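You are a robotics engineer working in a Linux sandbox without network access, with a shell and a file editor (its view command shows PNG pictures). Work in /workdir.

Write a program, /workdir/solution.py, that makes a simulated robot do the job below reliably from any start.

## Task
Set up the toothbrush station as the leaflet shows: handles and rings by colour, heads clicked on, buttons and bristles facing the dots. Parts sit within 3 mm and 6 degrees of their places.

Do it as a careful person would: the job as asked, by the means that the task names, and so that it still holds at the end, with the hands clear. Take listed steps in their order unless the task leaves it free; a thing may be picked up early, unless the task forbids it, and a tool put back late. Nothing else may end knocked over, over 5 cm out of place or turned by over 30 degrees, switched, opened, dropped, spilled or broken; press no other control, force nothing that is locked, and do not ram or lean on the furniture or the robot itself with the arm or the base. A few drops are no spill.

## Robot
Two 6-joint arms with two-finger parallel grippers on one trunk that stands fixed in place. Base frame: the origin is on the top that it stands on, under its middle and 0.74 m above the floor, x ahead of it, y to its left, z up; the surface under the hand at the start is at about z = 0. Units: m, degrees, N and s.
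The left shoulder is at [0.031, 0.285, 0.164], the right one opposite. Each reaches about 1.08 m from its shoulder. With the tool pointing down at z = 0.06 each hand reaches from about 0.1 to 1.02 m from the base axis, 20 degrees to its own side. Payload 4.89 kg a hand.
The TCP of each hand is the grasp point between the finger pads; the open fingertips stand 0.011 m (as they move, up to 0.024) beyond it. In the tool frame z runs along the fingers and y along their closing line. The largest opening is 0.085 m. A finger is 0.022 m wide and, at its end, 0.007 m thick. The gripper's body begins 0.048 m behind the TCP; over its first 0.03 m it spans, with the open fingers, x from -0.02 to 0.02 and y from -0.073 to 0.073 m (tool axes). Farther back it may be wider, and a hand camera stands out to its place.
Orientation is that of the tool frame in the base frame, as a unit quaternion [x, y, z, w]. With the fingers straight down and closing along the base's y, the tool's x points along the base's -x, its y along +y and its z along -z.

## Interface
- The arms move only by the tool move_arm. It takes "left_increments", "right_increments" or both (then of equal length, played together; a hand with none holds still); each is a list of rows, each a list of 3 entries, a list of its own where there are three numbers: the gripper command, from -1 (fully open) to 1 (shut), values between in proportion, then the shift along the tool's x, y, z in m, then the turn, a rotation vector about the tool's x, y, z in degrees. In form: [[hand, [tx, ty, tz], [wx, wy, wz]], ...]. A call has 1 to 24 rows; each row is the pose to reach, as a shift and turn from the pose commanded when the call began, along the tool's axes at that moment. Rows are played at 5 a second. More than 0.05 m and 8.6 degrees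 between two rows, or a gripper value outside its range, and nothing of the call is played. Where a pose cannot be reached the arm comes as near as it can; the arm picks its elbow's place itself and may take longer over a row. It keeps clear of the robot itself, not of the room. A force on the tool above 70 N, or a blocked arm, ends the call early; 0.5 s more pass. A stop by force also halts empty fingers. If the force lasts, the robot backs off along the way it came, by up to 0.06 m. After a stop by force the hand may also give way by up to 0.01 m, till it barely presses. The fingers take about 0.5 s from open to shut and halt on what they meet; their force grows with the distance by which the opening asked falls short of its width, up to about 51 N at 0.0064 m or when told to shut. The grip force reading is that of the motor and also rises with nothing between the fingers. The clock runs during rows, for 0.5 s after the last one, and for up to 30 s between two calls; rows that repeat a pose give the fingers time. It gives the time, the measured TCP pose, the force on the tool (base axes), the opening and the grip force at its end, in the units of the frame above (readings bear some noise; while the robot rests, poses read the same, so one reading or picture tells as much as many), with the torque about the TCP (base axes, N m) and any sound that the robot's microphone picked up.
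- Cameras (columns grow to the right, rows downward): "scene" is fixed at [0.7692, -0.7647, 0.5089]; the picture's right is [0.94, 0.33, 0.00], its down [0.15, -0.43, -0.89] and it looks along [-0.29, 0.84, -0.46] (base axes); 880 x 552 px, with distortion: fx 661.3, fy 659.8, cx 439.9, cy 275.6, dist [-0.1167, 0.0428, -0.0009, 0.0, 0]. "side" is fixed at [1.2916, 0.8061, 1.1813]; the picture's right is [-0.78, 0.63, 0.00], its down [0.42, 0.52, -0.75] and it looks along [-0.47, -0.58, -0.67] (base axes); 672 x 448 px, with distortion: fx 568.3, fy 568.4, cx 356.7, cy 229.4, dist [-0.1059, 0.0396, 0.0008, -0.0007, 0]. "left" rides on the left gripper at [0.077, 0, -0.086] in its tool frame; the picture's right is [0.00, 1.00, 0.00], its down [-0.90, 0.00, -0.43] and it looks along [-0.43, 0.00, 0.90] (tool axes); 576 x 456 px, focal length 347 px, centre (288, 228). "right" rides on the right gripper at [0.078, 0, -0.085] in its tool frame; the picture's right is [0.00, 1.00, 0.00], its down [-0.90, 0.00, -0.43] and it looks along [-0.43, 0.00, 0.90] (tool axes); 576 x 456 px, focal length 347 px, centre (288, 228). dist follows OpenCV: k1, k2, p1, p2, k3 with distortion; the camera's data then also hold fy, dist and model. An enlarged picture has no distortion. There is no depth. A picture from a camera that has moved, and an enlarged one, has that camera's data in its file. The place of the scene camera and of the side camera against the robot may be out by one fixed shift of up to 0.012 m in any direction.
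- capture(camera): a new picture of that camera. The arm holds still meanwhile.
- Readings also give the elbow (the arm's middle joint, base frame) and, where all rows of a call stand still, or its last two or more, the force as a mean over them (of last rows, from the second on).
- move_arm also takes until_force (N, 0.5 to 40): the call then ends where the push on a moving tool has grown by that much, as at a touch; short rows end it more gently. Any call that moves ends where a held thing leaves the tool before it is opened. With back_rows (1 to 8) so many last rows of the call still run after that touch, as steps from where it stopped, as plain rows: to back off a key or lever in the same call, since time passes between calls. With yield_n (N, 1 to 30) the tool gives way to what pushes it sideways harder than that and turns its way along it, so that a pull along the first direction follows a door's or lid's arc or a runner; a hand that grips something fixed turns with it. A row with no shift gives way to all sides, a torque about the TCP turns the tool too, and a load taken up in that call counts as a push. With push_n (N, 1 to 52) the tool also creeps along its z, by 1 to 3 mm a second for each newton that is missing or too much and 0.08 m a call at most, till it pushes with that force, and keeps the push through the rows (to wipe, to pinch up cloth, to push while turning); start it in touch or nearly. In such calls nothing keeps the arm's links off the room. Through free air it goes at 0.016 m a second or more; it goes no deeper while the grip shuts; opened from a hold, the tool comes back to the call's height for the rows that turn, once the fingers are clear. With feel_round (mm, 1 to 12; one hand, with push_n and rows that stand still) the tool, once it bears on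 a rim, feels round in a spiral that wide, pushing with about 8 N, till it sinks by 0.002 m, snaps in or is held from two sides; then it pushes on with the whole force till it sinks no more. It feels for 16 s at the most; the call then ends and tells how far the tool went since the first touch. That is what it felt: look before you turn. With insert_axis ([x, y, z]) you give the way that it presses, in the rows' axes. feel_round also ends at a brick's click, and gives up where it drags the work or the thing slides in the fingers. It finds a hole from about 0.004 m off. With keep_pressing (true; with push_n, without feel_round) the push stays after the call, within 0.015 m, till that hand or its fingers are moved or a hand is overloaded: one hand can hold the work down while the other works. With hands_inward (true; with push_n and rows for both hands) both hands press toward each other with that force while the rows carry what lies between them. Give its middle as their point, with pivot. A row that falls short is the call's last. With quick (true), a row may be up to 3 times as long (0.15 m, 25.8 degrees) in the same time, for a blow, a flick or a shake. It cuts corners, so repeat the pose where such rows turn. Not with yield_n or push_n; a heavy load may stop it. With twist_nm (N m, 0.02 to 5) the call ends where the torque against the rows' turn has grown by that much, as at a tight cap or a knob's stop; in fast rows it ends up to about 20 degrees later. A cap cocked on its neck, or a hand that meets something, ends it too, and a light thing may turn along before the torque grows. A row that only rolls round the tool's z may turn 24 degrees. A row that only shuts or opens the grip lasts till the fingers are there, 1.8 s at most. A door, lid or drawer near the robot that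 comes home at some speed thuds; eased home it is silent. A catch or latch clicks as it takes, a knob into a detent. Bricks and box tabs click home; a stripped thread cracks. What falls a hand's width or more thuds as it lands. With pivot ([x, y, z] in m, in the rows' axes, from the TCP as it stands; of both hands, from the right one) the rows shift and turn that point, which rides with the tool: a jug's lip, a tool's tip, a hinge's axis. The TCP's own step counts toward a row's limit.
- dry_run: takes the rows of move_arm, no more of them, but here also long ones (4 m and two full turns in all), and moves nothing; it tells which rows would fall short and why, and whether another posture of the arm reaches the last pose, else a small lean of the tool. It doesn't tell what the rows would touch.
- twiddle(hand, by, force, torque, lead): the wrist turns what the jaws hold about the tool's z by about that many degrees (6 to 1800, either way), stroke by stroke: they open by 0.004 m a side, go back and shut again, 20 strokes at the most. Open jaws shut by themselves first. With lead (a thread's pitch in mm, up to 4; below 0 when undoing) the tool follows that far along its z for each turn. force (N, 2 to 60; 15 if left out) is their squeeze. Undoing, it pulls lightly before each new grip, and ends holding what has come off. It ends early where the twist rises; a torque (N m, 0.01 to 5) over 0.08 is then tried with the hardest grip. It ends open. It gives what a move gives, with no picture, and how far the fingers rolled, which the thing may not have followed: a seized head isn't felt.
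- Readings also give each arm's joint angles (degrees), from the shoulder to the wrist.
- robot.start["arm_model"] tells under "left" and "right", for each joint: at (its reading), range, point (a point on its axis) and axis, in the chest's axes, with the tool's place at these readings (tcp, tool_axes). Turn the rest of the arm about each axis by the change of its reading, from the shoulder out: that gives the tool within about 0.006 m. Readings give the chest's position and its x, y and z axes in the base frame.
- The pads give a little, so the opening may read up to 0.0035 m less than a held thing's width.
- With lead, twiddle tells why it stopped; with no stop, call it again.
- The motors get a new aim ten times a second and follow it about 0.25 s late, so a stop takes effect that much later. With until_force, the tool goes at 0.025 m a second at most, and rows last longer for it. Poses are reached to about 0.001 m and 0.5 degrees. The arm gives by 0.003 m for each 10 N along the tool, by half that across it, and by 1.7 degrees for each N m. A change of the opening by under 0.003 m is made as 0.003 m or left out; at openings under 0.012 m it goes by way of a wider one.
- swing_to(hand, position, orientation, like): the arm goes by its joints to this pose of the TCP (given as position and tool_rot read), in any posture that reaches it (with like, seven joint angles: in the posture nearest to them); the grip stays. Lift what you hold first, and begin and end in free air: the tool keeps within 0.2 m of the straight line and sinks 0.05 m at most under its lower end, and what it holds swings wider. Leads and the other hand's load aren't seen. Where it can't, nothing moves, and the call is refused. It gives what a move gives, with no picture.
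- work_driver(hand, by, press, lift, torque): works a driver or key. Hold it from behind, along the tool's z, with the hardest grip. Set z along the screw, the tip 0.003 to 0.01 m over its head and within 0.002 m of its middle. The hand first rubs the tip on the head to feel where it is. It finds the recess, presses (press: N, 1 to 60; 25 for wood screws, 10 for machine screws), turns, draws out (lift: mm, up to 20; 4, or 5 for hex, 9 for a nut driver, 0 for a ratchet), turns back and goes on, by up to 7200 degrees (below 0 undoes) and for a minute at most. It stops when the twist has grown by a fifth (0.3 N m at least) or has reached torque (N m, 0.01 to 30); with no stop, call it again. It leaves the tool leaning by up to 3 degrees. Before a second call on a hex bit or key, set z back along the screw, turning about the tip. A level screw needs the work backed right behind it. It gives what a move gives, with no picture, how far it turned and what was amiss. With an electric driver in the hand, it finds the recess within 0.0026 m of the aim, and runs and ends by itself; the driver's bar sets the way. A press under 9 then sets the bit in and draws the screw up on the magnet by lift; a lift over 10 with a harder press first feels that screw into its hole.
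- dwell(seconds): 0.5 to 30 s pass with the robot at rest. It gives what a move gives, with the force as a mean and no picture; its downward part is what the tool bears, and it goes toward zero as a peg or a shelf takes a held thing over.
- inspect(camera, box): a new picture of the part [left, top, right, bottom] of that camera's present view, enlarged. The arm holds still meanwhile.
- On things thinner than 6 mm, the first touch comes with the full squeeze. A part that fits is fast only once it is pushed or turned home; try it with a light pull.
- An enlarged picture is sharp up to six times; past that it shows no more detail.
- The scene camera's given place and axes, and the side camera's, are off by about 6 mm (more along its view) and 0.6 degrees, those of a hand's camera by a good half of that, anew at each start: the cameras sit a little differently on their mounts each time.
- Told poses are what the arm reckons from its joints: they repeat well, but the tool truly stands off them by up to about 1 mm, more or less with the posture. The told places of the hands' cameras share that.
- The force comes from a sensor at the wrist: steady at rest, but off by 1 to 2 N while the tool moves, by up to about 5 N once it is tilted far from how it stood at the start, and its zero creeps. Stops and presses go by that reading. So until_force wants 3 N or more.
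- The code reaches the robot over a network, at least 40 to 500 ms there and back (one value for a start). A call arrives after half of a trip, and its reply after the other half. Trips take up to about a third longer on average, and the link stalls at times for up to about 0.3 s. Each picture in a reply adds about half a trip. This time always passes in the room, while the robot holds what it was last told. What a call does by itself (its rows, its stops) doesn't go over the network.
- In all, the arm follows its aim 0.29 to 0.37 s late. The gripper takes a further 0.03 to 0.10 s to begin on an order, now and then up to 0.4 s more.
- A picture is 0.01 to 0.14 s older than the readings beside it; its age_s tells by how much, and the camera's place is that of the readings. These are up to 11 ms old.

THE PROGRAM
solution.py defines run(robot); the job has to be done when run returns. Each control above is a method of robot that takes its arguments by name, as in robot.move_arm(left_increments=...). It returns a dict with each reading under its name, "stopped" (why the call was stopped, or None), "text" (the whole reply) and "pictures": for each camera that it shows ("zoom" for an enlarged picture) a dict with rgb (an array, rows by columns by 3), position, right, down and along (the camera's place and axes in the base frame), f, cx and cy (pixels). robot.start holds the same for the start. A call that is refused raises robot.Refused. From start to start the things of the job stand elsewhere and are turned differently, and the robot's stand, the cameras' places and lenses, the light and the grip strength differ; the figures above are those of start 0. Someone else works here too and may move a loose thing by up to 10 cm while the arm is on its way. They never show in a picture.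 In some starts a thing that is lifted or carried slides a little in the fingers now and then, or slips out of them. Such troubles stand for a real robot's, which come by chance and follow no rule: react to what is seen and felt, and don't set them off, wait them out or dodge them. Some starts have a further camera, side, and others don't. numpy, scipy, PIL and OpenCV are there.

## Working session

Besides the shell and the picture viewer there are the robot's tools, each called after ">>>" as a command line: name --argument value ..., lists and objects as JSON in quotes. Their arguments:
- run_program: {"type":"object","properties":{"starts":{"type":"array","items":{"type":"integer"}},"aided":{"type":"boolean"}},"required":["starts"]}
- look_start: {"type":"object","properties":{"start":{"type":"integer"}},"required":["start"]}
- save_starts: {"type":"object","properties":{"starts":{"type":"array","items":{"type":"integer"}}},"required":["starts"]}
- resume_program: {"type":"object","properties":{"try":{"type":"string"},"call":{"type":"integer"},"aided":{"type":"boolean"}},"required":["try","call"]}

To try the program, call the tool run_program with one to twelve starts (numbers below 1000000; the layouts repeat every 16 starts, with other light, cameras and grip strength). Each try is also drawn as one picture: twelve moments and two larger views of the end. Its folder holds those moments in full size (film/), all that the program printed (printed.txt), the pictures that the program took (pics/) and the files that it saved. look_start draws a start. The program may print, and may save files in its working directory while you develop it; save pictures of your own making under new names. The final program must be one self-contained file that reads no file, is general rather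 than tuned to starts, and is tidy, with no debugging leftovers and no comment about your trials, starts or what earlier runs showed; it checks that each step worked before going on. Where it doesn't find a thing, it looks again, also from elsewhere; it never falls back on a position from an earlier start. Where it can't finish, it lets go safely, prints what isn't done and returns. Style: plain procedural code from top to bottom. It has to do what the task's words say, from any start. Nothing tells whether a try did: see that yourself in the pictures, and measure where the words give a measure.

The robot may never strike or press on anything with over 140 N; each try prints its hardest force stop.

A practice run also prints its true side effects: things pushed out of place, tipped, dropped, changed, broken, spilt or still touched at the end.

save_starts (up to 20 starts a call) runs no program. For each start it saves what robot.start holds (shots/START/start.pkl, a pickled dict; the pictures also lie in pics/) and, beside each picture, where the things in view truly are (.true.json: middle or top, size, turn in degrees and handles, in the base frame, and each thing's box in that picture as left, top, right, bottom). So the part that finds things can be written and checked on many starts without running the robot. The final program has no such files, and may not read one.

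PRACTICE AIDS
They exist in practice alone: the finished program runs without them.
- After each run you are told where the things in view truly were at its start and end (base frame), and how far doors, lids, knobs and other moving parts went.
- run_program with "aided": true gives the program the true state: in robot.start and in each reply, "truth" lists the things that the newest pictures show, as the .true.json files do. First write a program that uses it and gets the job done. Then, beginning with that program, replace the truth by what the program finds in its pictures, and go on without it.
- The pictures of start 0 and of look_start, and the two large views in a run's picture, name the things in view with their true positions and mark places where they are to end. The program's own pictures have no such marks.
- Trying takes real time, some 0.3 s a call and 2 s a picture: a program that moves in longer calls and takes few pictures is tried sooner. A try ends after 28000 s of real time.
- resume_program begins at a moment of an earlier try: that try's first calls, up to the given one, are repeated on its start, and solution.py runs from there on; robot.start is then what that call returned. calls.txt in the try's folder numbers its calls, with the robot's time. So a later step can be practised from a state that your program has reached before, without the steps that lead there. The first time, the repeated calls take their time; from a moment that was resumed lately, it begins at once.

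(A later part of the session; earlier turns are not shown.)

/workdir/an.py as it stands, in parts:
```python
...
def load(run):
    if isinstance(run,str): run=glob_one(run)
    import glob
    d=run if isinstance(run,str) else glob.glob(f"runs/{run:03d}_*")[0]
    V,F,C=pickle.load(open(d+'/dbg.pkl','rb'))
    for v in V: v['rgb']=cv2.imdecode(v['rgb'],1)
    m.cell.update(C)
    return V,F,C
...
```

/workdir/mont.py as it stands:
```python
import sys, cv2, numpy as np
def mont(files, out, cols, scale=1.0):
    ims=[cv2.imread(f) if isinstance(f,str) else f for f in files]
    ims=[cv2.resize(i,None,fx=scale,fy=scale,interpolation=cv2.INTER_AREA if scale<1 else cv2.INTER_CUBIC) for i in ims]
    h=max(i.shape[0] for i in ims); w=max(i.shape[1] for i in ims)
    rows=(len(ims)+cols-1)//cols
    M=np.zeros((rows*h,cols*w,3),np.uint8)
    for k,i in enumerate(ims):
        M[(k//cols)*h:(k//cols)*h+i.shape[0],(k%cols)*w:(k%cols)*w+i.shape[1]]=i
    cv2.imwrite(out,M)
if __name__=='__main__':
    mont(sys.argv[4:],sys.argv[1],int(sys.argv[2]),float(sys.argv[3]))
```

```bash
cd /workdir; sed -n 1,2000p main_v1.py | sed -n '/^def grab_pose/,$p' | head -5; grep -n "^def " main_v1.py; cat debug.py; cat build.sh; cat an.py
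```

```text
41:def frame(shift=(0, 0, 0), turn=(0, 0, 0)):
48:def upright(place, yaw=0.0):
52:def downward(place, yaw=0.0):
56:def shifted(pose, shift):
60:def raised(pose, z):
64:def transform(pose, points):
68:def turn_of(pose):
72:def yaw_of(pose):
76:def tilt_of(pose):
80:def wrap(angle):
84:def heading(angle):
88:def ramp(value, zero, one):
92:def lathe(*profile):
98:def block(xs, ys, zs, rounding=0.0):
123:def note(reply):
128:def tool_pose(hand):
135:def neutral_yaw(hand, place):
141:def lean_and_yaw(hand, pose):
148:def wrist_turn(hand, pose):
152:def play(hand, poses, **options):
166:def move(hand, *goals, step=0.04, **options):
188:def travel(hand, goal, height=CRUISE_Z, step=0.04):
197:def settle(hand, goal):
206:def set_opening(hand, opening):
212:def park(hand):
220:def camera_pose(picture):
228:def make_view(hand, picture):
235:def project(view, points):
240:def backproject(view, pixels, z):
247:def look(hand, points=None, margin=0.015):
265:def stand_off(hand, place, bearing, slant, height=CRUISE_Z):
275:def image_of(view):
281:def colour_map(view, colour):
297:def sample(image, pixels, outside=0.0):
304:def paint(view, solids):
313:def fingers(view):
323:def outline(view, pieces, pose, hidden):
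345:def find_edges(view, likeness, pixels, normals, reach):
363:def layers_of(kind, colour, view, pose, sunk):
375:def fit(views, kind, colour, pose, slack, reach=0.004, sunk=0.0):
417:def overlap(views, kind, colour, pose):
433:def socket_pose(stand, index):
437:def dot_places(stand):
441:def read_dot(view, place, reach):
467:def stand_from_dots(views, stand, reach):
482:def board_mask(view):
493:def spot_stand(view):
511:def find_stand(hand):
521:def calibrate(hand):
574:def spot_parts(views, kind, colour):
598:def survey(hand, kind, colours):
606:def extent(kind, pose):
610:def button_yaw(hand, colour, pose, sunk):
642:def pick(hand, kind, colour, pose, turn):
665:def check_hold(hand, kind, colour, held):
671:def carry(hand, goal, held, clear):
675:def place_handle(hand, index, pose):
701:def find_seat(hand, index):
707:def place_ring(hand, index, pose):
727:def place_head(hand, index, pose):
754:def run(robot):


# ======== practice-only logging ========
import pickle as _pk, time as _time, traceback as _tb
_log = open("dbg.txt", "w")
_fits, _views, _ims = [], [], []
def _p(*a):
    print(*a, file=_log, flush=True)
def _ps(T):
    return "[%.1f %.1f %.1f] yaw %.1f tilt %.1f" % (*(T[:3, 3] * 1e3), yaw_of(T), tilt_of(T))
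_make_view, _fit, _play, _run = make_view, fit, play, run
def make_view(hand, picture):
    v = _make_view(hand, picture); v["id"] = len(_views); v["truth"] = cell.get("_truth"); _views.append(v)
    if len(_views) > 12: _views[-12]["maps"].clear()
    return v
def _truth_near(view, kind, T):
    name = {"handle": "toothbrush handle", "button": "toothbrush handle", "ring": "marker ring", "head": "brush head"}[kind]
    mid = transform(T, (0.002 * (kind == "head"), 0, HEIGHT.get(kind, 0.151) / 2))
    ts = [t for t in (view.get("truth") or []) if t["name"] == name]
    if not ts: return ""
    t = min(ts, key=lambda t: norm(np.array(t["centre"]) - mid))
    return "| est-true %s dyaw %.1f truetilt %s" % (np.round((mid - t["centre"]) * 1e3, 1), wrap(yaw_of(T) - t["yaw"] + 90), t["tilt"])
def fit(views, kind, colour, pose, slack, *a, **k):
    T, q = _fit(views, kind, colour, pose, slack, *a, **k)
    import sys
    who = sys._getframe(1).f_code.co_name
    _fits.append((who, [v["id"] for v in views], kind, colour, pose, slack, a, k, T, q))
    D = inv(pose) @ T
    if q > 0.3 or not who.startswith("spot"):
        _p("  fit#%d %s v%s %s %s q=%.2f %s d=%s r=%s %s" % (len(_fits) - 1, who, [v["id"] for v in views], kind, colour, q, _ps(T), np.round(D[:3, 3] * 1e3, 1), np.round(turn_of(D), 1), _truth_near(views[-1], kind, T)))
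    return T, q
def play(hand, poses, **o):
    ok = _play(hand, poses, **o)
    r = cell["reply"]
    extra = [l[:170] for l in r["text"].split("\n") if not l.startswith(("left_", "right_", "chest", "time", "left joints", "right joints"))]
    _p("  t%.0f %s %s F%s w%.1f %s %s" % (r["time"], hand[0], np.round(np.array(r[hand + "_position"]) * 1e3, 1), r[hand + "_contact_force"], r[hand + "_width"] * 1e3, o or "", extra or ""))
    return ok
def _trace(name):
    f = globals()[name]
    def g(*a, **k):
        _p(">", name, *[x for x in a if isinstance(x, (str, int))])
        out = f(*a, **k)
        _p("<", name, _ps(out) if isinstance(out, np.ndarray) and out.shape == (4, 4) else out if isinstance(out, (bool, str, float, np.bool_, type(None))) else "")
        return out
    globals()[name] = g
for _n in list(globals()):
    if _n.startswith(("place_", "calibrate", "pick", "find_stand", "survey", "seek", "right_", "put_", "check_")) and callable(globals()[_n]): _trace(_n)
class _Spy:
    def __init__(s, r): s.r = r
    def __getattr__(s, n):
        f = getattr(s.r, n)
        if n not in ("capture", "inspect"): return f
        def g(**k):
            out = f(**k); cell["_truth"] = out.get("truth"); return out
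        return g
def run(robot):
    try:
        _run(_Spy(robot))
    finally:
        for h in OTHER:
            if h in cell:
                D = inv(cell[h]["told_mount"]) @ cell[h]["mount"]; _p("mount", h, np.round(D[:3, 3] * 1e3, 2), np.round(turn_of(D), 2), cell[h]["gain"])
        _p("cpu", _time.process_time())
        for v in _views:
            v["maps"] = {}; v["rgb"] = cv2.imencode(".jpg", v["rgb"], [cv2.IMWRITE_JPEG_QUALITY, 97, cv2.IMWRITE_JPEG_SAMPLING_FACTOR, cv2.IMWRITE_JPEG_SAMPLING_FACTOR_444])[1]
        _pk.dump((_views, _fits, {k: v for k, v in cell.items() if k in ("stand", "colours")}), open("dbg.pkl", "wb"))
cat /workdir/main.py /workdir/debug.py > /workdir/solution.py && python3 -m py_compile /workdir/solution.py
import pickle, numpy as np, cv2, sys
import main as m
from mont import mont
def load(run):
    if isinstance(run,str): run=glob_one(run)
    import glob
    d=run if isinstance(run,str) else glob.glob(f"runs/{run:03d}_*")[0]
    V,F,C=pickle.load(open(d+'/dbg.pkl','rb'))
    for v in V: v['rgb']=cv2.imdecode(v['rgb'],1)
    m.cell.update(C)
    return V,F,C
def bgr(v): return np.ascontiguousarray(v['rgb'][...,::-1])
def draw(v,kind,T,col=(0,0,255),im=None):
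    im=bgr(v) if im is None else im
    pieces={'button':[m.BUTTON],'handle':[m.BODY,m.COLLAR,m.SHAFT]}.get(kind) or m.SHAPES[kind]
    for p in pieces:
        h=cv2.convexHull(m.project(v,m.transform(T,p)).astype(np.float32))
        cv2.polylines(im,[np.round(h*16).astype(np.int32)],True,col,1,cv2.LINE_AA,4)
    return im
def label(im,t):
    cv2.putText(im,t,(4,18),0,0.6,(0,0,0),3); cv2.putText(im,t,(4,18),0,0.6,(255,255,255),1); return im
def show_fits(run,ids,out='m1.png',cols=4,scale=0.75):
    V,F,C=load(run); ims=[]
    for i in ids:
        who,vs,kind,colour,p0,slack,a,k,T,q=F[i]
        for j in vs: ims.append(label(draw(V[j],kind,T),f'#{i} v{j} {who} {kind} q={q:.2f}'))
    mont(ims,out,cols,scale)
def show_views(run,ids,out='m1.png',cols=4,scale=0.75):
    V,F,C=load(run); mont([label(bgr(V[j]),f'v{j}') for j in ids],out,cols,scale)
def glob_one(s):
    a,b=s.split('/'); return f'runs/{int(a):03d}_start{b}'
```

```bash
cd /workdir; sed -n 570,800p main_v1.py; cat mont.py; ls runs; cat runs/011_start3/dbg.txt | cut -c1-220 | sed -n 1,140p
```

```text
# ---------------------------------------------------------------- finding parts

def spot_parts(views, kind, colour):
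    """Poses of the loose parts of this kind and colour that the pictures show, the best first."""
    found = []
    for view in views:
        mask = (colour_map(view, colour) > 0.5).astype(np.uint8) & (1 - paint(view, fingers(view)))
        if kind != "handle":
            mask &= board_mask(view) & (1 - paint(view, [transform(cell["stand"], STAND * (1.1, 1.03, 1))]))
        count, _, stats, middles = cv2.connectedComponentsWithStats(mask)
        for k in range(1, count):
            base = PEG_Z if kind == "ring" else BOARD_Z
            x, y, _ = backproject(view, middles[k], base + HEIGHT[kind] * 0.5)
            pose = upright((x, y, base), yaw_of(cell["stand"]))
            area = paint(view, [transform(pose, piece) for piece in SHAPES[kind]]).sum()
            if not (0.3 < x < 0.72 and -0.55 < y < 0.4 and 0.35 * area < stats[k, cv2.CC_STAT_AREA] < 2 * area):
                continue
            pose, _ = fit(views, kind, colour, pose, (10, 10, 0, 0, 0, 0), 0.01)
            found.append((overlap(views, kind, colour, pose), pose))
    poses = []
    for score, pose in sorted(found, key=lambda entry: -entry[0]):
        if score > 0.35 and all(norm(pose[:2, 3] - other[:2, 3]) > 0.014 for other in poses):
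            poses.append(pose)
    return poses


def survey(hand, kind, colours):
    views = []
    for y in {"handle": (-0.27, -0.38), "ring": (-0.16, -0.02), "head": (0.08, 0.2)}[kind]:
        travel(hand, downward((0.46, y, 0.33)))
        views.append(look(hand))
    return {colour: spot_parts(views, kind, colour) for colour in colours}


def extent(kind, pose):
    return transform(pose, np.vstack(SHAPES[kind] + [SHAFT] * (kind == "handle")))


def button_yaw(hand, colour, pose, sunk):
    """Look round an upright handle until its button shows; returns its pose with x toward the button."""
    facing = yaw_of(pose)
    for bearing in facing + np.array([0, 90, -90, 180, 45, -45]):
        for _ in range(2):
            stand_off(hand, transform(pose, (0, 0, 0.075)), bearing, 28)
            view = look(hand, extent("handle", pose), 0.012)
            pose, quality = fit([view], "handle", colour, pose, (5, 5, 0, 0.3, 0.3, 0), 0.008, sunk)
            if quality < 0.4:
                break
            eye = view["camera"][:3, 3] - pose[:3, 3]
            seen_from = np.degrees(np.arctan2(eye[1], eye[0]))
            turns = seen_from - yaw_of(pose) + np.arange(-70, 71, 2)
            face = BUTTON[48:].mean(0) + (BUTTON[48:] - BUTTON[48:].mean(0)) * 0.7
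            pale = (1 - colour_map(view, colour)) * ramp(image_of(view).min(2), 0.1, 0.2)
            scores = [sample(pale, project(view, transform(pose @ upright((0, 0, 0), turn), face))).mean()
                      for turn in turns]
            if max(scores) < 0.75:
                break
            guess = pose @ upright((0, 0, 0), np.mean(turns[np.array(scores) > max(scores) - 0.05]))
            turned, quality = fit([view], "button", colour, guess, (0, 0, 1, 0, 0, 10), 0.002)
            if quality < 0.4:
                break
            pose = raised(turned, pose[2, 3])
            if abs(wrap(yaw_of(pose) - seen_from)) < 25:
                return pose
            bearing = yaw_of(pose)
    return None


# ---------------------------------------------------------------- picking and placing

def pick(hand, kind, colour, pose, turn):
    """Grip an upright part from above; returns its pose in the tool's frame, or None."""
    def grip_pose():
        return downward(pose[:3, 3] + (0, 0, GRIP_AT[kind]), yaw_of(pose) + turn)

    cell[hand]["grip"] = 1 - 2 * OPENING[kind] / 0.085
    travel(hand, raised(grip_pose(), pose[2, 3] + HEIGHT[kind] + TIP + 0.015))
    view = look(hand, extent(kind, pose))
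    pose, quality = fit([view], kind, colour, pose, (5, 5, 0, 0, 0, 10 * (kind == "head")), 0.006,
                        0.013 * (kind == "handle"))
    if quality < 0.5:
        return None
    move(hand, raised(grip_pose(), cell[hand]["aim"][2, 3]))
    if not move(hand, grip_pose(), step=0.005, until_force=6):
        return None
    settle(hand, grip_pose())
    if abs(set_opening(hand, 0) - WIDTH[kind]) > 0.003:
        return None
    held = inv(tool_pose(hand)) @ pose
    held[1, 3] = 0
    return held


def check_hold(hand, kind, colour, held):
    view = look(hand, extent(kind, tool_pose(hand) @ held), 0.012)
    pose, quality = fit([view], kind, colour, view["tool"] @ held, (2, 2, 2, 3, 3, 0), 0.006)
    return inv(view["tool"]) @ pose, quality


def carry(hand, goal, held, clear):
    return travel(hand, goal, clear + held[2, 3], 0.02)


def place_handle(hand, index, pose):
    colour = cell["colours"][index]
    pose = button_yaw(hand, colour, pose, 0.013)
    if pose is None:
        return False
    turn = min((90, -90), key=lambda t: wrist_turn(hand, downward(pose[:3, 3], yaw_of(pose) + t)))
    held = pick(hand, "handle", colour, pose, turn)
    if held is None:
        return False
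    move(hand, shifted(cell[hand]["aim"], (0, 0, 0.04)), step=0.01)
    check_hold(hand, "handle", colour, held)
    carry(hand, raised(socket_pose(cell["stand"], index), RIM_Z + 0.012) @ inv(held), held, 0.19)
    stand = stand_from_dots([look(hand)], cell["stand"], 0.005)
    if stand is not None:
        cell["stand"] = stand
    check_hold(hand, "handle", colour, held)
    goal = socket_pose(cell["stand"], index) @ inv(held)
    move(hand, shifted(goal, (0, 0, 0.022)))
    settle(hand, goal)
    move(hand, shifted(cell[hand]["aim"], (0, 0, -0.026)), step=0.002, until_force=5)
    depth = tool_pose(hand)[2, 3] - goal[2, 3]
    set_opening(hand, OPENING["handle"])
    cell["handles"][index] = button_yaw(hand, colour, socket_pose(cell["stand"], index), 0.019)
    return abs(depth) < 0.003


def find_seat(hand, index):
    colour, pose = cell["colours"][index], cell["handles"][index]
    view = look(hand, extent("handle", pose), 0.012)
    return fit([view], "handle", colour, pose, (3, 3, 0, 0.3, 0.3, 0), 0.004, 0.019)


def place_ring(hand, index, pose):
    colour = cell["colours"][index]
    held = pick(hand, "ring", colour, pose, 90)
    if held is None:
        return False
    move(hand, shifted(cell[hand]["aim"], (0, 0, 0.04)), step=0.01)
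    check_hold(hand, "ring", colour, held)
    handle = cell["handles"][index]
    carry(hand, shifted(handle @ frame((0, 0, 0.166)) @ inv(held), 0.035 * heading(yaw_of(handle) + 90)), held, 0.2)
    handle, _ = find_seat(hand, index)
    check_hold(hand, "ring", colour, held)
    goal = upright(transform(handle, (0, 0, SHOULDER)), yaw_of(cell["stand"])) @ inv(held)
    move(hand, shifted(goal, (0, 0, 0.035)), shifted(goal, (0, 0, 0.014)), step=0.01)
    settle(hand, goal)
    move(hand, shifted(cell[hand]["aim"], (0, 0, -0.017)), step=0.002, until_force=4)
    depth = tool_pose(hand)[2, 3] - goal[2, 3]
    set_opening(hand, OPENING["ring"])
    return abs(depth) < 0.003


def place_head(hand, index, pose):
    held = pick(hand, "head", "white", pose, 0)
    if held is None:
        return False
    move(hand, shifted(cell[hand]["aim"], (0, 0, 0.04)), step=0.01)
    check_hold(hand, "head", "white", held)
    handle = cell["handles"][index]
    carry(hand, shifted(handle @ frame((0, 0, 0.161)) @ inv(held), 0.035 * heading(yaw_of(handle))), held, 0.25)
    handle, _ = find_seat(hand, index)
    check_hold(hand, "head", "white", held)
    goal = upright(transform(handle, (0, 0, COLLAR_TOP)), yaw_of(cell["stand"])) @ inv(held)
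    move(hand, shifted(goal, (0, 0, 0.028)), shifted(goal, (0, 0, 0.022)), step=0.01)
    settle(hand, goal)
    move(hand, shifted(cell[hand]["aim"], (0, 0, -0.018)), step=0.002, until_force=4)
    depth = tool_pose(hand)[2, 3] - goal[2, 3]
    snapped = False
    if depth < 0.015:
        for _ in range(14):
            play(hand, [shifted(cell[hand]["aim"], (0, 0, -d)) for d in (0.0015, 0.003)])
            snapped = "snap" in cell["reply"]["text"]
            if snapped or cell["reply"][hand + "_contact_force"][2] > 55:
                break
        play(hand, [raised(cell[hand]["aim"], tool_pose(hand)[2, 3] - 0.001)] * 2)
    set_opening(hand, OPENING["head"])
    return snapped


def run(robot):
    cell.update(robot=robot, reply=robot.start, handles={})
    for hand in OTHER:
        picture = robot.start["pictures"][hand]
        mount = inv(tool_pose(hand)) @ camera_pose(picture)
        cell[hand] = {"aim": tool_pose(hand), "grip": -1.0, "picture": picture, "told_mount": mount,
                      "mount": mount, "gain": np.ones(3, np.float32)}
    for hand in ("left", "right"):
        park(OTHER[hand])
        print("calibrated", calibrate(hand), cell["colours"])
    found = survey("right", "handle", COLOURS)
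    for index, colour in enumerate(cell["colours"]):
        print("HANDLE", colour, place_handle("right", index, found[colour][0]))
    found = survey("right", "ring", COLOURS)
    for index, colour in enumerate(cell["colours"]):
        print("RING", colour, place_ring("right", index, found[colour][0]))
    park("right")
    found = survey("left", "head", ["white"])["white"]
    for index in range(4):
        print("HEAD", index, place_head("left", index, found[index]))
    park("left")
import sys, cv2, numpy as np
def mont(files, out, cols, scale=1.0):
    ims=[cv2.imread(f) if isinstance(f,str) else f for f in files]
    ims=[cv2.resize(i,None,fx=scale,fy=scale,interpolation=cv2.INTER_AREA if scale<1 else cv2.INTER_CUBIC) for i in ims]
    h=max(i.shape[0] for i in ims); w=max(i.shape[1] for i in ims)
    rows=(len(ims)+cols-1)//cols
    M=np.zeros((rows*h,cols*w,3),np.uint8)
    for k,i in enumerate(ims):
        M[(k//cols)*h:(k//cols)*h+i.shape[0],(k%cols)*w:(k%cols)*w+i.shape[1]]=i
    cv2.imwrite(out,M)
if __name__=='__main__':
    mont(sys.argv[4:],sys.argv[1],int(sys.argv[2]),float(sys.argv[3]))
002_start5
003_start5
004_start0
005_start0
006_start0
007_start0
008_start0
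009_start1
010_start1
011_start10
011_start11
011_start12
011_start13
011_start14
011_start2
011_start3
011_start4
011_start6
011_start7
011_start8
011_start9
  t2 r [ 379.8 -310.4  519.9] F[0.4, -0.7, -0.3] w85.2  
> calibrate left
> find_stand left
  t4 l [469.5 -80.3 340.1] F[0.6, 0.2, 0.3] w85.2  
< find_stand [534.5 -123.8 24.0] yaw 0.6 tilt 0.0
  t9 l [ 534.6 -128.1  279.9] F[0.1, 0.6, 0.3] w85.2  
  t12 l [500.1 -88.6 250.2] F[0.3, 0.0, 0.5] w85.2  
  t16 l [ 571.8 -124.2  219.9] F[0.3, 0.1, 0.4] w85.2  
  t19 l [ 472.  -123.5  319.9] F[0.7, 0.4, 0.3] w85.2  
  t22 l [ 542.6 -116.4  250.2] F[0.5, 0.0, 0.5] w85.2  
  t26 l [ 534.6 -185.1  280.3] F[0.2, 0.6, -0.1] w85.2  
< calibrate True
  t31 l [440.1 400.  340. ] F[0.4, 0.0, -0.2] w85.2  
> calibrate right
> find_stand right
  t34 r [469.6 -79.6 339.3] F[0.0, -0.5, 0.2] w85.2  
< find_stand [534.0 -118.8 24.0] yaw 0.6 tilt 0.0
  t38 r [ 534.1 -123.8  279.5] F[0.2, 0.3, 0.2] w85.2  
  t41 r [499.1 -83.8 250.3] F[0.6, 0.2, 0.2] w85.2  
  t45 r [ 571.9 -118.9  219.7] F[0.2, 0.2, -0.2] w85.2  
  t48 r [ 472.  -119.4  320.1] F[0.9, 0.6, -0.1] w85.2  
  t51 r [ 541.5 -111.5  249.8] F[0.7, 0.0, 1.3] w85.2  
  t55 r [ 534.  -179.8  279.8] F[0.6, 0.4, -1.0] w85.2  
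< calibrate True
> survey right handle
  t59 r [ 459.7 -269.9  330.2] F[0.6, 0.5, 0.0] w85.2  
  t62 r [ 459.1 -379.6  329.8] F[0.6, 0.7, -0.4] w85.2  
  fit#0 spot_parts v[14, 15] handle teal q=0.93 [548.0 -411.5 8.0] yaw 0.8 tilt 0.0 d=[ 4.2 -3.6  0. ] r=[ 0.  0. -0.] | est-true [ 2.  -0.5 -0.5] dyaw -25.2 truetilt 0
  fit#1 spot_parts v[14, 15] handle teal q=0.93 [548.0 -411.5 8.0] yaw 0.8 tilt 0.0 d=[ 4.3 -1.6  0. ] r=[ 0.  0. -0.] | est-true [ 2.  -0.5 -0.5] dyaw -25.2 truetilt 0
  fit#2 spot_parts v[14, 15] handle pink q=0.91 [436.5 -411.8 8.0] yaw 0.8 tilt 0.0 d=[ 1.  -1.9  0. ] r=[ 0.  0. -0.] | est-true [ 0.5  0.2 -0.5] dyaw 39.8 truetilt 0
  fit#3 spot_parts v[14, 15] handle pink q=0.91 [436.5 -411.8 8.0] yaw 0.8 tilt 0.0 d=[ 1.6 -0.9  0. ] r=[ 0.  0. -0.] | est-true [ 0.5  0.2 -0.5] dyaw 39.8 truetilt 0
  fit#4 spot_parts v[14, 15] handle yellow q=0.87 [545.3 -335.4 8.0] yaw 0.8 tilt 0.0 d=[ 5.1 -2.1  0. ] r=[ 0.  0. -0.] | est-true [ 0.3  0.6 -0.5] dyaw -0.2 truetilt 0
  fit#5 spot_parts v[14, 15] handle yellow q=0.86 [545.3 -335.4 8.0] yaw 0.8 tilt 0.0 d=[4.7 1.2 0. ] r=[ 0.  0. -0.] | est-true [ 0.3  0.6 -0.5] dyaw -0.2 truetilt 0
  fit#6 spot_parts v[14, 15] handle purple q=0.93 [435.5 -336.9 8.0] yaw 0.8 tilt 0.0 d=[ 1.7 -1.6  0. ] r=[ 0.  0. -0.] | est-true [ 0.5  0.1 -0.5] dyaw -55.2 truetilt 0
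  fit#7 spot_parts v[14, 15] handle purple q=0.93 [435.5 -336.9 8.0] yaw 0.8 tilt 0.0 d=[0.7 0.4 0. ] r=[ 0.  0. -0.] | est-true [ 0.5  0.1 -0.5] dyaw -55.2 truetilt 0
< survey 
> place_handle right 0
  t68 r [ 628.  -442.   279.7] F[0.2, 0.2, 0.0] w85.2  
  fit#8 button_yaw v[16] handle teal q=0.99 [547.3 -410.5 8.0] yaw 0.8 tilt 0.0 d=[-0.7  0.9  0. ] r=[ 0. -0.  0.] | est-true [ 1.3  0.4 -0.5] dyaw -25.2 truetilt 0
  fit#9 button_yaw v[16] button teal q=0.75 [547.3 -410.5 9.6] yaw 24.7 tilt 0.0 d=[-0.   0.   1.6] r=[-0. -0. -0.] | est-true [1.3 0.4 1.1] dyaw -1.3 truetilt 0
> pick right handle teal -90
  t74 r [ 547.6 -410.7  198.1] F[0.7, 0.7, 0.0] w41.6  
  fit#10 pick v[17] handle teal q=0.79 [546.7 -411.6 8.0] yaw 24.7 tilt 0.0 d=[-0.9 -0.7  0. ] r=[ 0.  0. -0.] | est-true [ 0.7 -0.6 -0.5] dyaw -1.3 truetilt 0
  t76 r [ 547.3 -411.6  198.5] F[0.3, 0.6, 0.7] w41.6  
  t80 r [ 546.6 -411.8  115.7] F[0.1, 0.0, 0.7] w41.6 {'until_force': 6} 
  t82 r [ 546.6 -411.9  115.9] F[-0.1, 0.2, 0.7] w25.2  
< pick [0.3 0.0 107.9] yaw 90.0 tilt 180.0
  t84 r [ 546.4 -411.7  156. ] F[0.3, 0.6, -1.6] w25.2  
> check_hold right handle teal
  fit#11 check_hold v[18] handle teal q=0.97 [546.4 -410.9 46.9] yaw 24.7 tilt 0.7 d=[ 0.4  0.6 -1.3] r=[ 0.6 -0.3  0. ] | est-true [ 0.3 -0.8 -1.7] dyaw -1.3 truetilt 0
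< check_hold 
  t90 r [ 533.4 -210.8  239.9] F[0.7, -0.4, -0.8] w25.2  
  t92 r [ 533.6 -210.8  161.6] F[0.3, 0.2, -0.9] w25.2  
> check_hold right handle teal
  fit#12 check_hold v[20] handle teal q=1.00 [533.8 -210.1 52.6] yaw 0.7 tilt 0.6 d=[ 0.4  0.8 -1. ] r=[ 0.6 -0.3 -0. ] | est-true [ 0.5 -0.8 -0.9] dyaw -1.3 truetilt 0
< check_hold 
  t94 r [ 532.9 -211.4  154.2] F[0.3, 0.2, -0.6] w25.2  
  t96 r [ 533.8 -210.5  153.9] F[0.3, 0.8, -1.0] w25.2  
  t97 r [ 533.8 -210.6  153.9] F[0.5, 0.6, -0.9] w25.2  
  t98 r [ 532.8 -211.4  153.7] F[0.7, 0.5, -0.6] w25.2  
  t100 r [ 532.8 -211.4  153.7] F[0.8, 0.7, -0.7] w25.2  
  t103 r [ 533.1 -211.3  132.1] F[-0.2, 0.1, 0.9] w25.2 {'until_force': 5} ["stopped in row 14 (right hand): the force on the tool changed by as much as was asked; the commanded pose now lies on the row's line, as far al
  t105 r [ 533.  -211.3  132.1] F[-0.2, 0.1, 0.4] w42.0  
  t110 r [ 573.5 -190.   280.3] F[0.1, -0.4, -0.2] w42.0  
  t115 r [ 606.5 -172.3  280.2] F[-0.5, -0.1, -0.2] w42.0  
  fit#13 button_yaw v[21] handle teal q=1.00 [533.2 -210.1 24.0] yaw 0.8 tilt 0.1 d=[-0.1  0.7  0. ] r=[-0.1  0.  -0. ] | est-true [ 0.3  1.  -0.5] dyaw -1.2 truetilt 0
  fit#14 button_yaw v[21] button teal q=0.73 [533.2 -210.1 24.3] yaw 1.8 tilt 0.1 d=[-0.  -0.   0.3] r=[-0.  0. -8.] | est-true [ 0.3  1.  -0.2] dyaw -0.2 truetilt 0
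< place_handle True
> place_handle right 1
  t121 r [ 559.5 -312.5  279.6] F[0.6, 0.8, -0.6] w42.0  
  t126 r [ 515.9 -439.9  279.5] F[0.4, 0.2, 0.7] w42.0  
  fit#15 button_yaw v[22] handle pink q=0.95 [437.7 -411.9 8.0] yaw 0.8 tilt 0.0 d=[ 1.2 -0.1  0. ] r=[0. 0. 0.] | est-true [ 1.7  0.1 -0.5] dyaw 39.8 truetilt 0
  fit#16 button_yaw v[22] button pink q=0.20 [437.7 -411.9 9.0] yaw -50.0 tilt 0.0 d=[-0.  0.  1.] r=[-0.  -0.  18.9] | est-true [1.7 0.1 0.5] dyaw -11.0 truetilt 0
  t130 r [ 436.9 -338.6  279.5] F[0.0, -0.5, 0.0] w42.0  
  fit#17 button_yaw v[23] handle pink q=0.97 [436.4 -411.4 8.0] yaw 0.8 tilt 0.1 d=[-1.3  0.5  0. ] r=[ 0.  -0.1  0. ] | est-true [ 0.3  0.5 -0.5] dyaw 39.8 truetilt 0
  fit#18 button_yaw v[23] button pink q=0.40 [436.4 -411.4 7.0] yaw 177.7 tilt 0.1 d=[ 0. -0. -1.] r=[ 0.   0.  17.1] | est-true [ 0.3  0.5 -1.5] dyaw -143.3 truetilt 0
  t134 r [ 363.  -408.8  280.2] F[0.7, 1.0, 0.1] w42.0  
  fit#19 button_yaw v[24] handle pink q=1.00 [436.0 -412.3 8.0] yaw 177.7 tilt 0.1 d=[ 0.4  0.9 -0. ] r=[-0. -0.  0.] | est-true [-0.1 -0.4 -0.5] dyaw -143.3 truetilt 0
  fit#20 button_yaw v[24] button pink q=0.00 [436.0 -412.3 8.0] yaw 177.7 tilt 0.1 d=[ 0. -0. -0.] r=[-0.  0. -0.] | est-true [-0.1 -0.4 -0.5] dyaw -143.3 truetilt 0
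  t138 r [ 436.9 -485.6  279.4] F[0.5, 1.0, -0.2] w42.0  
  fit#21 button_yaw v[25] handle pink q=0.91 [437.0 -412.8 8.0] yaw 177.7 tilt 0.0 d=[-1.   0.5 -0. ] r=[ 0.  -0.1  0. ] | est-true [ 1.  -0.9 -0.5] dyaw -143.3 truetilt 0
  fit#22 button_yaw v[25] button pink q=0.72 [437.0 -412.8 9.3] yaw -40.3 tilt 0.0 d=[ 0.  -0.   1.3] r=[ -0.   -0.  -20.9] | est-true [ 1.  -0.9  0.8] dyaw -1.3 truetilt 0
  t141 r [ 513.9 -442.8  279.7] F[-0.4, 0.0, -0.4] w42.0  
  fit#23 button_yaw v[26] handle pink q=1.00 [436.8 -412.3 8.0] yaw -40.3 tilt 0.0 d=[-0.4  0.3  0. ] r=[-0. -0.  0.] | est-true [ 0.9 -0.3 -0.5] dyaw -1.3 truetilt 0
  fit#24 button_yaw v[26] button pink q=0.75 [436.8 -412.3 9.4] yaw -39.2 tilt 0.0 d=[ 0.  -0.   1.4] r=[-0. -0.  0.] | est-true [ 0.9 -0.3  0.9] dyaw -0.2 truetilt 0
> pick right handle pink 90
  t146 r [ 436.5 -411.8  198.8] F[0.6, 0.3, 0.6] w42.0  
  fit#25 pick v[27] handle pink q=0.99 [436.7 -412.2 8.0] yaw -39.2 tilt 0.0 d=[-0.2  0.   0. ] r=[ 0.  0. -0.] | est-true [ 0.8 -0.2 -0.5] dyaw -0.2 truetilt 0
  t148 r [ 436.5 -411.8  198.9] F[0.7, 0.2, 0.6] w42.0  
  t152 r [ 436.8 -412.6  115.7] F[0.3, -0.2, 0.5] w42.0 {'until_force': 6} 
  t154 r [ 436.8 -412.6  116. ] F[0.1, -0.5, 1.1] w25.2  
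< pick [-0.5 0.0 108.0] yaw -90.0 tilt 179.9
  t156 r [ 436.6 -412.7  155.4] F[0.2, 0.6, -1.3] w25.2  
> check_hold right handle pink
  fit#26 check_hold v[28] handle pink q=0.91 [436.2 -411.8 47.0] yaw -39.3 tilt 0.7 d=[-0.7 -0.4 -0.3] r=[-0.3  0.5 -0. ] | est-true [ 1.  -0.  -0.5] dyaw -0.3 truetilt 1
< check_hold 
  t162 r [ 533.  -150.9  297.1] F[0.3, -0.1, -1.2] w25.2  
  t164 r [ 532.5 -150.8  161.7] F[0.7, -0.6, -0.4] w25.2  
> check_hold right handle pink
  fit#27 check_hold v[30] handle pink q=0.92 [531.8 -150.5 53.0] yaw 0.6 tilt 0.7 d=[-0.7 -0.2 -0.6] r=[-0.4  0.5 -0. ] | est-true [ 0.4  1.1 -0.5] dyaw -0.4 truetilt 1
< check_hold 
  t167 r [ 532.4 -150.9  153.7] F[0.7, 0.1, -0.8] w25.2  
  t171 r [ 532.8 -150.8  131.9] F[0.3, 0.0, 0.6] w25.2 {'until_force': 5} ["stopped in row 14 (right hand): the force on the tool changed by as much as was asked; the commanded pose now lies on the row's line, as far alo
  t172 r [ 532.8 -150.8  131.9] F[0.7, 0.3, 0.1] w42.0  
  t176 r [ 603.  -118.4  280.5] F[-0.4, 0.0, -0.3] w42.0  
  fit#28 button_yaw v[31] handle pink q=1.00 [532.4 -151.0 24.0] yaw 0.9 tilt 0.0 d=[-0.1 -0.5  0. ] r=[-0.  0.  0.] | est-true [ 0.4  0.1 -0.5] dyaw -0.1 truetilt 0
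  fit#29 button_yaw v[31] button pink q=0.72 [532.4 -151.0 24.8] yaw 0.6 tilt 0.0 d=[0.  0.  0.8] r=[-0.   0.   0.3] | est-true [0.4 0.1 0.3] dyaw -0.4 truetilt 0
< place_handle True
> place_handle right 2
  t182 r [ 617.6 -256.   279.6] F[0.2, 0.4, -0.1] w42.0  
  t187 r [ 630.3 -374.7  279.6] F[0.6, 1.1, -0.6] w42.0  
  fit#30 button_yaw v[32] handle yellow q=1.00 [545.7 -335.3 8.0] yaw 0.8 tilt 0.0 d=[0.4 0.1 0. ] r=[ 0. -0. -0.] | est-true [ 0.7  0.6 -0.5] dyaw -0.2 truetilt 0
  fit#31 button_yaw v[32] button yellow q=0.72 [545.7 -335.3 8.8] yaw 0.9 tilt 0.0 d=[-0.   0.   0.8] r=[-0.   0.   0.1] | est-true [0.7 0.6 0.3] dyaw -0.1 truetilt 0
> pick right handle yellow -90
  t191 r [ 545.8 -334.9  198.2] F[1.0, 0.2, 0.5] w42.0  
  fit#32 pick v[33] handle yellow q=0.98 [545.2 -335.8 8.0] yaw 0.9 tilt 0.0 d=[-0.5 -0.5  0. ] r=[-0.  0. -0.] | est-true [ 0.2  0.2 -0.5] dyaw -0.1 truetilt 0
  t193 r [ 545.1 -335.8  198.3] F[0.5, 0.2, -0.2] w42.0  
  t198 r [ 545.5 -335.7  115.2] F[0.5, -0.4, -0.2] w42.0 {'until_force': 6} 
  t200 r [ 545.5 -335.7  115.5] F[0.5, -0.2, 0.4] w25.2  
< pick [0.2 0.0 107.5] yaw 90.1 tilt 179.8
  t202 r [ 545.1 -335.7  155.4] F[0.9, -0.4, -1.9] w25.2  
> check_hold right handle yellow
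  fit#33 check_hold v[34] handle yellow q=0.96 [545.0 -335.7 47.2] yaw 0.8 tilt 0.3 d=[-0.1  0.4 -0.6] r=[ 0.3  0.  -0. ] | est-true [ 0.1 -0.2 -0.4] dyaw -0.2 truetilt 0
< check_hold 
  t208 r [531.5 -90.7 278.3] F[0.7, 0.2, -0.2] w25.2  
  t210 r [531.8 -89.8 162.2] F[0.0, 0.6, -0.7] w25.2  
> check_hold right handle yellow
  fit#34 check_hold v[36] handle yellow q=1.00 [531.6 -89.9 53.6] yaw 0.8 tilt 0.4 d=[-0.2  0.2 -0.7] r=[ 0.4  0.1 -0. ] | est-true [-0.3 -0.5 -0.9] dyaw -0.2 truetilt 0
< check_hold 
  t213 r [531.4 -90.3 153.8] F[0.4, -0.3, -0.5] w25.2  
  t216 r [531.8 -90.4 131.5] F[0.2, -0.4, -0.2] w25.2 {'until_force': 5} ["stopped in row 14 (right hand): the force on the tool changed by as much as was asked; the commanded pose now lies on the row's line, as far alon
  t218 r [531.8 -90.4 131.4] F[0.4, -0.3, -0.4] w42.0  
  t223 r [567.8 -76.9 280.2] F[0.2, -0.1, 0.2] w42.0  
  t228 r [599.9 -65.3 280.2] F[0.4, 0.2, -0.6] w42.0  
  fit#35 button_yaw v[37] handle yellow q=1.00 [531.5 -90.0 24.0] yaw 0.6 tilt 0.0 d=[0.2 0.6 0. ] r=[-0.  0. -0.] | est-true [ 0.6  0.1 -0.5] dyaw -0.4 truetilt 0
  fit#36 button_yaw v[37] button yellow q=0.75 [531.6 -90.0 24.4] yaw 0.9 tilt 0.0 d=[ 0.  -0.   0.4] r=[-0.   0.  -8.5] | est-true [ 0.6  0.1 -0.1] dyaw -0.1 truetilt 0
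< place_handle True
> place_handle right 3
  t234 r [ 557.5 -227.9  279.6] F[0.7, 0.9, -0.4] w42.0  
  t239 r [ 519.7 -375.   279. ] F[0.2, 0.7, -0.7] w42.0  
```

View /workdir/start0/pics/000_scene.png

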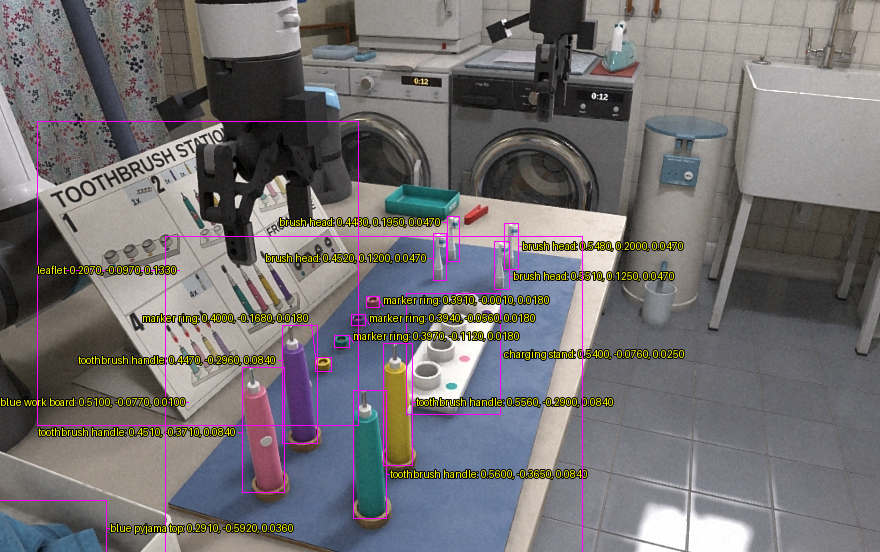

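```bash
cd /workdir; grep -n "place_ring right 0" -A 28 runs/011_start3/dbg.txt | cut -c1-200; grep -n "place_head left 0" -A 36 runs/011_start3/dbg.txt | cut -c1-260; cat shots/0/pics/000_scene.true.json | python3 -c "
import json,sys
d=json.load(sys.stdin)
for t in (d if isinstance(d,list) else d.get('things',d)): print(t)" | cut -c1-260 | head -40
```

```text
187:> place_ring right 0
188-> pick right ring teal 90
189-  t306 r [ 392.2 -151.8   61.6] F[0.9, 0.2, -0.4] w34.0  
190-  fit#59 pick v[47] ring teal q=0.99 [393.3 -151.8 14.0] yaw 0.9 tilt 0.0 d=[ 0.5 -0.3  0. ] r=[0. 0. 0.] | est-true [0.3 0.2 0. ] dyaw -0.1 truetilt 0
191-  t308 r [ 393.8 -151.7   61.5] F[0.8, 0.1, -0.8] w34.0  
192-  t310 r [ 393.7 -151.9   39.8] F[0.4, 0.1, -0.2] w34.0 {'until_force': 6} 
193-  t312 r [ 393.7 -151.9   39.8] F[0.9, -0.1, -0.3] w18.8  
194-< pick [-0.2 0.0 25.8] yaw -90.1 tilt 179.8
195-  t314 r [ 393.6 -151.8   79.7] F[1.3, 0.4, -2.2] w18.8  
196-> check_hold right ring teal
197-  fit#60 check_hold v[48] ring teal q=0.99 [393.7 -151.4 53.4] yaw 0.8 tilt 0.8 d=[ 0.1  0.2 -0.3] r=[0.7 0.4 0. ] | est-true [ 0.8  0.6 -0.6] dyaw -0.2 truetilt 1
198-< check_hold 
199-  t319 r [ 532.  -175.   216.2] F[1.8, 0.7, 0.4] w18.8  
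200-  fit#61 find_seat v[49] handle teal q=0.95 [533.3 -209.8 24.0] yaw 1.8 tilt 0.1 d=[ 0.1  0.3 -0. ] r=[ 0.1 -0.  -0. ] | est-true [ 0.4  1.1 -0.5] dyaw -0.2 truetilt 0
201-> check_hold right ring teal
202-  fit#62 check_hold v[50] ring teal q=1.00 [532.3 -174.5 189.8] yaw 1.9 tilt 0.2 d=[ 0.1  0.1 -0.2] r=[0.4 0.2 0. ] | est-true [ 0.3  0.5 -0.2] dyaw -0.1 truetilt 1
203-< check_hold 
204-  t323 r [ 533.6 -210.   188.5] F[0.5, 0.2, 0.1] w18.8  
205-  t326 r [ 533.9 -209.7  175. ] F[0.9, 0.3, 0.2] w18.8 {'until_force': 4} ["stopped in row 10 (right hand): the force on the tool changed by as much as was asked; the commanded pose now lies on th
206-  t327 r [ 533.9 -209.7  175. ] F[0.8, 0.8, -0.8] w34.0  
207-< place_ring True
208-> place_ring right 1
209-> pick right ring pink 90
210-  t331 r [390.5 -39.5  60.9] F[1.3, -0.2, -0.1] w34.0  
211-  fit#63 pick v[51] ring pink q=0.92 [391.4 -39.8 14.0] yaw 0.9 tilt 0.0 d=[ 0.2 -0.4  0. ] r=[0. 0. 0.] | est-true [0.4 0.2 0. ] dyaw -0.1 truetilt 0
212-  t333 r [391.8 -39.6  61. ] F[1.1, -0.7, 0.0] w34.0  
213-  t336 r [391.6 -39.9  39.2] F[0.7, 0.1, -0.1] w34.0 {'until_force': 6} 
214-  t337 r [391.6 -39.9  39.2] F[0.7, 0.1, 0.3] w18.8  
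215-< pick [-0.1 0.0 25.2] yaw -89.9 tilt 179.9
298:> place_head left 0
299-> pick left head white 0
300-  t436 l [453.7 153.7 124.3] F[0.1, 0.3, 0.8] w30.4  
301-  fit#85 pick v[65] head white q=0.81 [453.7 153.3 8.0] yaw 1.5 tilt 0.0 d=[-0.   0.1  0. ] r=[0.  0.  0.6] | est-true [ 0.7  0.4 -0.5] dyaw 0.5 truetilt 0
302-  t438 l [453.7 153.6 124.4] F[0.2, 0.3, 0.9] w30.4  
303-  t441 l [454.1 153.3  85.8] F[-0.1, 0.4, 0.7] w30.4 {'until_force': 6} 
304-  t442 l [454.1 153.3  85.8] F[-0.2, 0.8, 0.6] w30.4  
305-  t444 l [454.1 153.3  85.8] F[-0.2, 0.5, 0.6] w30.4  
306-  t445 l [452.8 153.3  85.7] F[0.2, 0.5, 0.6] w30.4  
307-  t446 l [452.8 153.4  85.7] F[0.1, 0.6, 0.6] w30.4  
308-  t448 l [453.7 152.9  85.6] F[-0.2, 0.8, 1.2] w11.2  
309-< pick [0.3 0.0 77.6] yaw -179.9 tilt 179.8
310-  t450 l [453.2 153.2 125.6] F[-0.3, 0.4, 0.1] w11.2  
311-> check_hold left head white
312-  fit#86 check_hold v[66] head white q=0.75 [453.2 154.3 48.0] yaw 1.5 tilt 0.4 d=[0.5 0.5 0.3] r=[-0.  -0.6 -0. ] | est-true [0.1 1.1 0.5] dyaw 0.5 truetilt 1
313-< check_hold 
314-  t456 l [519.8 -56.9 327.2] F[0.0, 0.9, 0.3] w11.2  
315-  t460 l [ 568.4 -209.2  262.4] F[0.1, 0.3, 0.8] w11.2  
316-  fit#87 find_seat v[67] handle teal q=0.71 [533.3 -209.7 24.0] yaw 1.8 tilt 0.2 d=[ 0.   0.4 -0. ] r=[ 0.3 -0.   0. ] | est-true [ 0.3  1.  -0.5] dyaw -0.2 truetilt 0
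317-> check_hold left head white
318-  fit#88 check_hold v[68] head white q=0.34 [568.7 -208.4 185.5] yaw 1.5 tilt 1.2 d=[0.3 0.5 0.7] r=[ 0.6  0.9 -0. ] | est-true [0.4 0.2 0.9] dyaw 0.5 truetilt 0
319-< check_hold 
320-  t463 l [ 533.1 -210.4  256.3] F[0.6, 1.1, 0.7] w11.2  
321-  t466 l [ 533.  -210.5  247.7] F[-0.3, 0.0, 0.8] w11.2 {'until_force': 4} ["stopped in row 7 (left hand): the force on the tool changed by as much as was asked; the commanded pose now lies on the row's line, as far along as the tool got"]
322-  t467 l [ 533.2 -210.6  247.7] F[-0.4, 0.3, 4.7] w11.2  
323-  t468 l [ 533.5 -210.9  246.9] F[-0.7, 0.3, 9.1] w11.2  
324-  t470 l [ 533.5 -210.7  246.2] F[-0.6, 0.4, 13.1] w11.2  
325-  t471 l [ 533.6 -211.1  241.2] F[-0.7, 0.7, 9.7] w11.2  
326-  t473 l [ 533.  -210.7  240.7] F[-0.2, 0.6, 14.6] w11.2  
327-  t474 l [ 533.7 -210.8  240.1] F[-0.6, 0.6, 18.9] w11.2  
328-  t475 l [ 534.  -211.1  239.6] F[-1.0, 1.1, 23.4] w11.2  
329-  t477 l [ 534.  -211.3  238.9] F[-0.8, 1.4, 26.7] w11.2  
330-  t478 l [ 534.2 -210.8  234.4] F[-1.1, 0.6, 25.1] w11.2  ['heard: snap']
331-  t480 l [ 533.6 -210.5  234.4] F[0.5, -0.2, 2.9] w10.8  
332-  t481 l [ 533.5 -210.6  233.6] F[0.0, 0.6, 0.4] w29.6  
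333-< place_head True
334-> place_head left 1
{'name': 'charging stand', 'centre': [0.54, -0.076, 0.025], 'size': [0.25, 0.08, 0.034], 'yaw': 93.0, 'tilt': 0, 'foot_top_z': [0.008, 0.042], 'box': [406, 293, 500, 414]}
{'name': 'toothbrush handle', 'centre': [0.56, -0.365, 0.084], 'size': [0.026, 0.026, 0.151], 'yaw': 118.0, 'tilt': 0, 'foot_top_z': [0.008, 0.159], 'box': [353, 390, 386, 518]}
{'name': 'marker ring', 'centre': [0.397, -0.112, 0.018], 'size': [0.019, 0.019, 0.008], 'yaw': 93.0, 'tilt': 0, 'foot_top_z': [0.014, 0.022], 'box': [334, 335, 349, 347]}
{'name': 'toothbrush handle', 'centre': [0.451, -0.371, 0.084], 'size': [0.026, 0.026, 0.151], 'yaw': 53.0, 'tilt': 0, 'foot_top_z': [0.008, 0.159], 'box': [242, 367, 284, 492]}
{'name': 'marker ring', 'centre': [0.391, -0.001, 0.018], 'size': [0.019, 0.019, 0.008], 'yaw': 93.0, 'tilt': 0, 'foot_top_z': [0.014, 0.022], 'box': [366, 296, 379, 307]}
{'name': 'toothbrush handle', 'centre': [0.556, -0.29, 0.084], 'size': [0.026, 0.026, 0.151], 'yaw': 93.0, 'tilt': 0, 'foot_top_z': [0.008, 0.159], 'box': [383, 343, 412, 465]}
{'name': 'marker ring', 'centre': [0.4, -0.168, 0.018], 'size': [0.019, 0.019, 0.008], 'yaw': 93.0, 'tilt': 0, 'foot_top_z': [0.014, 0.022], 'box': [315, 357, 331, 371]}
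{'name': 'toothbrush handle', 'centre': [0.447, -0.296, 0.084], 'size': [0.026, 0.026, 0.151], 'yaw': 148.0, 'tilt': 0, 'foot_top_z': [0.008, 0.159], 'box': [282, 325, 317, 443]}
{'name': 'marker ring', 'centre': [0.394, -0.056, 0.018], 'size': [0.019, 0.019, 0.008], 'yaw': 93.0, 'tilt': 0, 'foot_top_z': [0.014, 0.022], 'box': [351, 314, 365, 325]}
{'name': 'brush head', 'centre': [0.551, 0.125, 0.047], 'size': [0.015, 0.019, 0.077], 'yaw': 93.0, 'tilt': 0, 'foot_top_z': [0.008, 0.085], 'box': [494, 241, 509, 289]}
{'name': 'brush head', 'centre': [0.548, 0.2, 0.047], 'size': [0.015, 0.019, 0.077], 'yaw': 93.0, 'tilt': 0, 'foot_top_z': [0.008, 0.085], 'box': [504, 223, 518, 269]}
{'name': 'brush head', 'centre': [0.452, 0.12, 0.047], 'size': [0.015, 0.019, 0.077], 'yaw': 93.0, 'tilt': 0, 'foot_top_z': [0.008, 0.085], 'box': [433, 233, 446, 280]}
{'name': 'brush head', 'centre': [0.448, 0.195, 0.047], 'size': [0.015, 0.019, 0.077], 'yaw': 93.0, 'tilt': 0, 'foot_top_z': [0.008, 0.085], 'box': [447, 216, 459, 261]}
{'name': 'blue work board', 'centre': [0.51, -0.077, 0.01], 'size': [0.68, 0.33, 0.02], 'yaw': 93.0, 'tilt': 0, 'foot_top_z': [0.0, 0.02], 'box': [165, 236, 582, 564]}
{'name': 'leaflet', 'centre': [0.207, -0.097, 0.133], 'size': [0.42, 0.193, 0.265], 'yaw': 88.0, 'tilt': 0, 'foot_top_z': [0.0, 0.265], 'box': [37, 121, 358, 425]}
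{'name': 'blue pyjama top', 'centre': [0.291, -0.592, 0.036], 'corners': [[0.343, -0.495, 0.028], [0.191, -0.663, 0.008], [0.239, -0.693, 0.008], [0.408, -0.545, 0.013]], 'top_z': 0.115, 'own_corners': [[0.296, -0.671, 0.005], [0.286, -0.599, 0.005], [0.389, -
```

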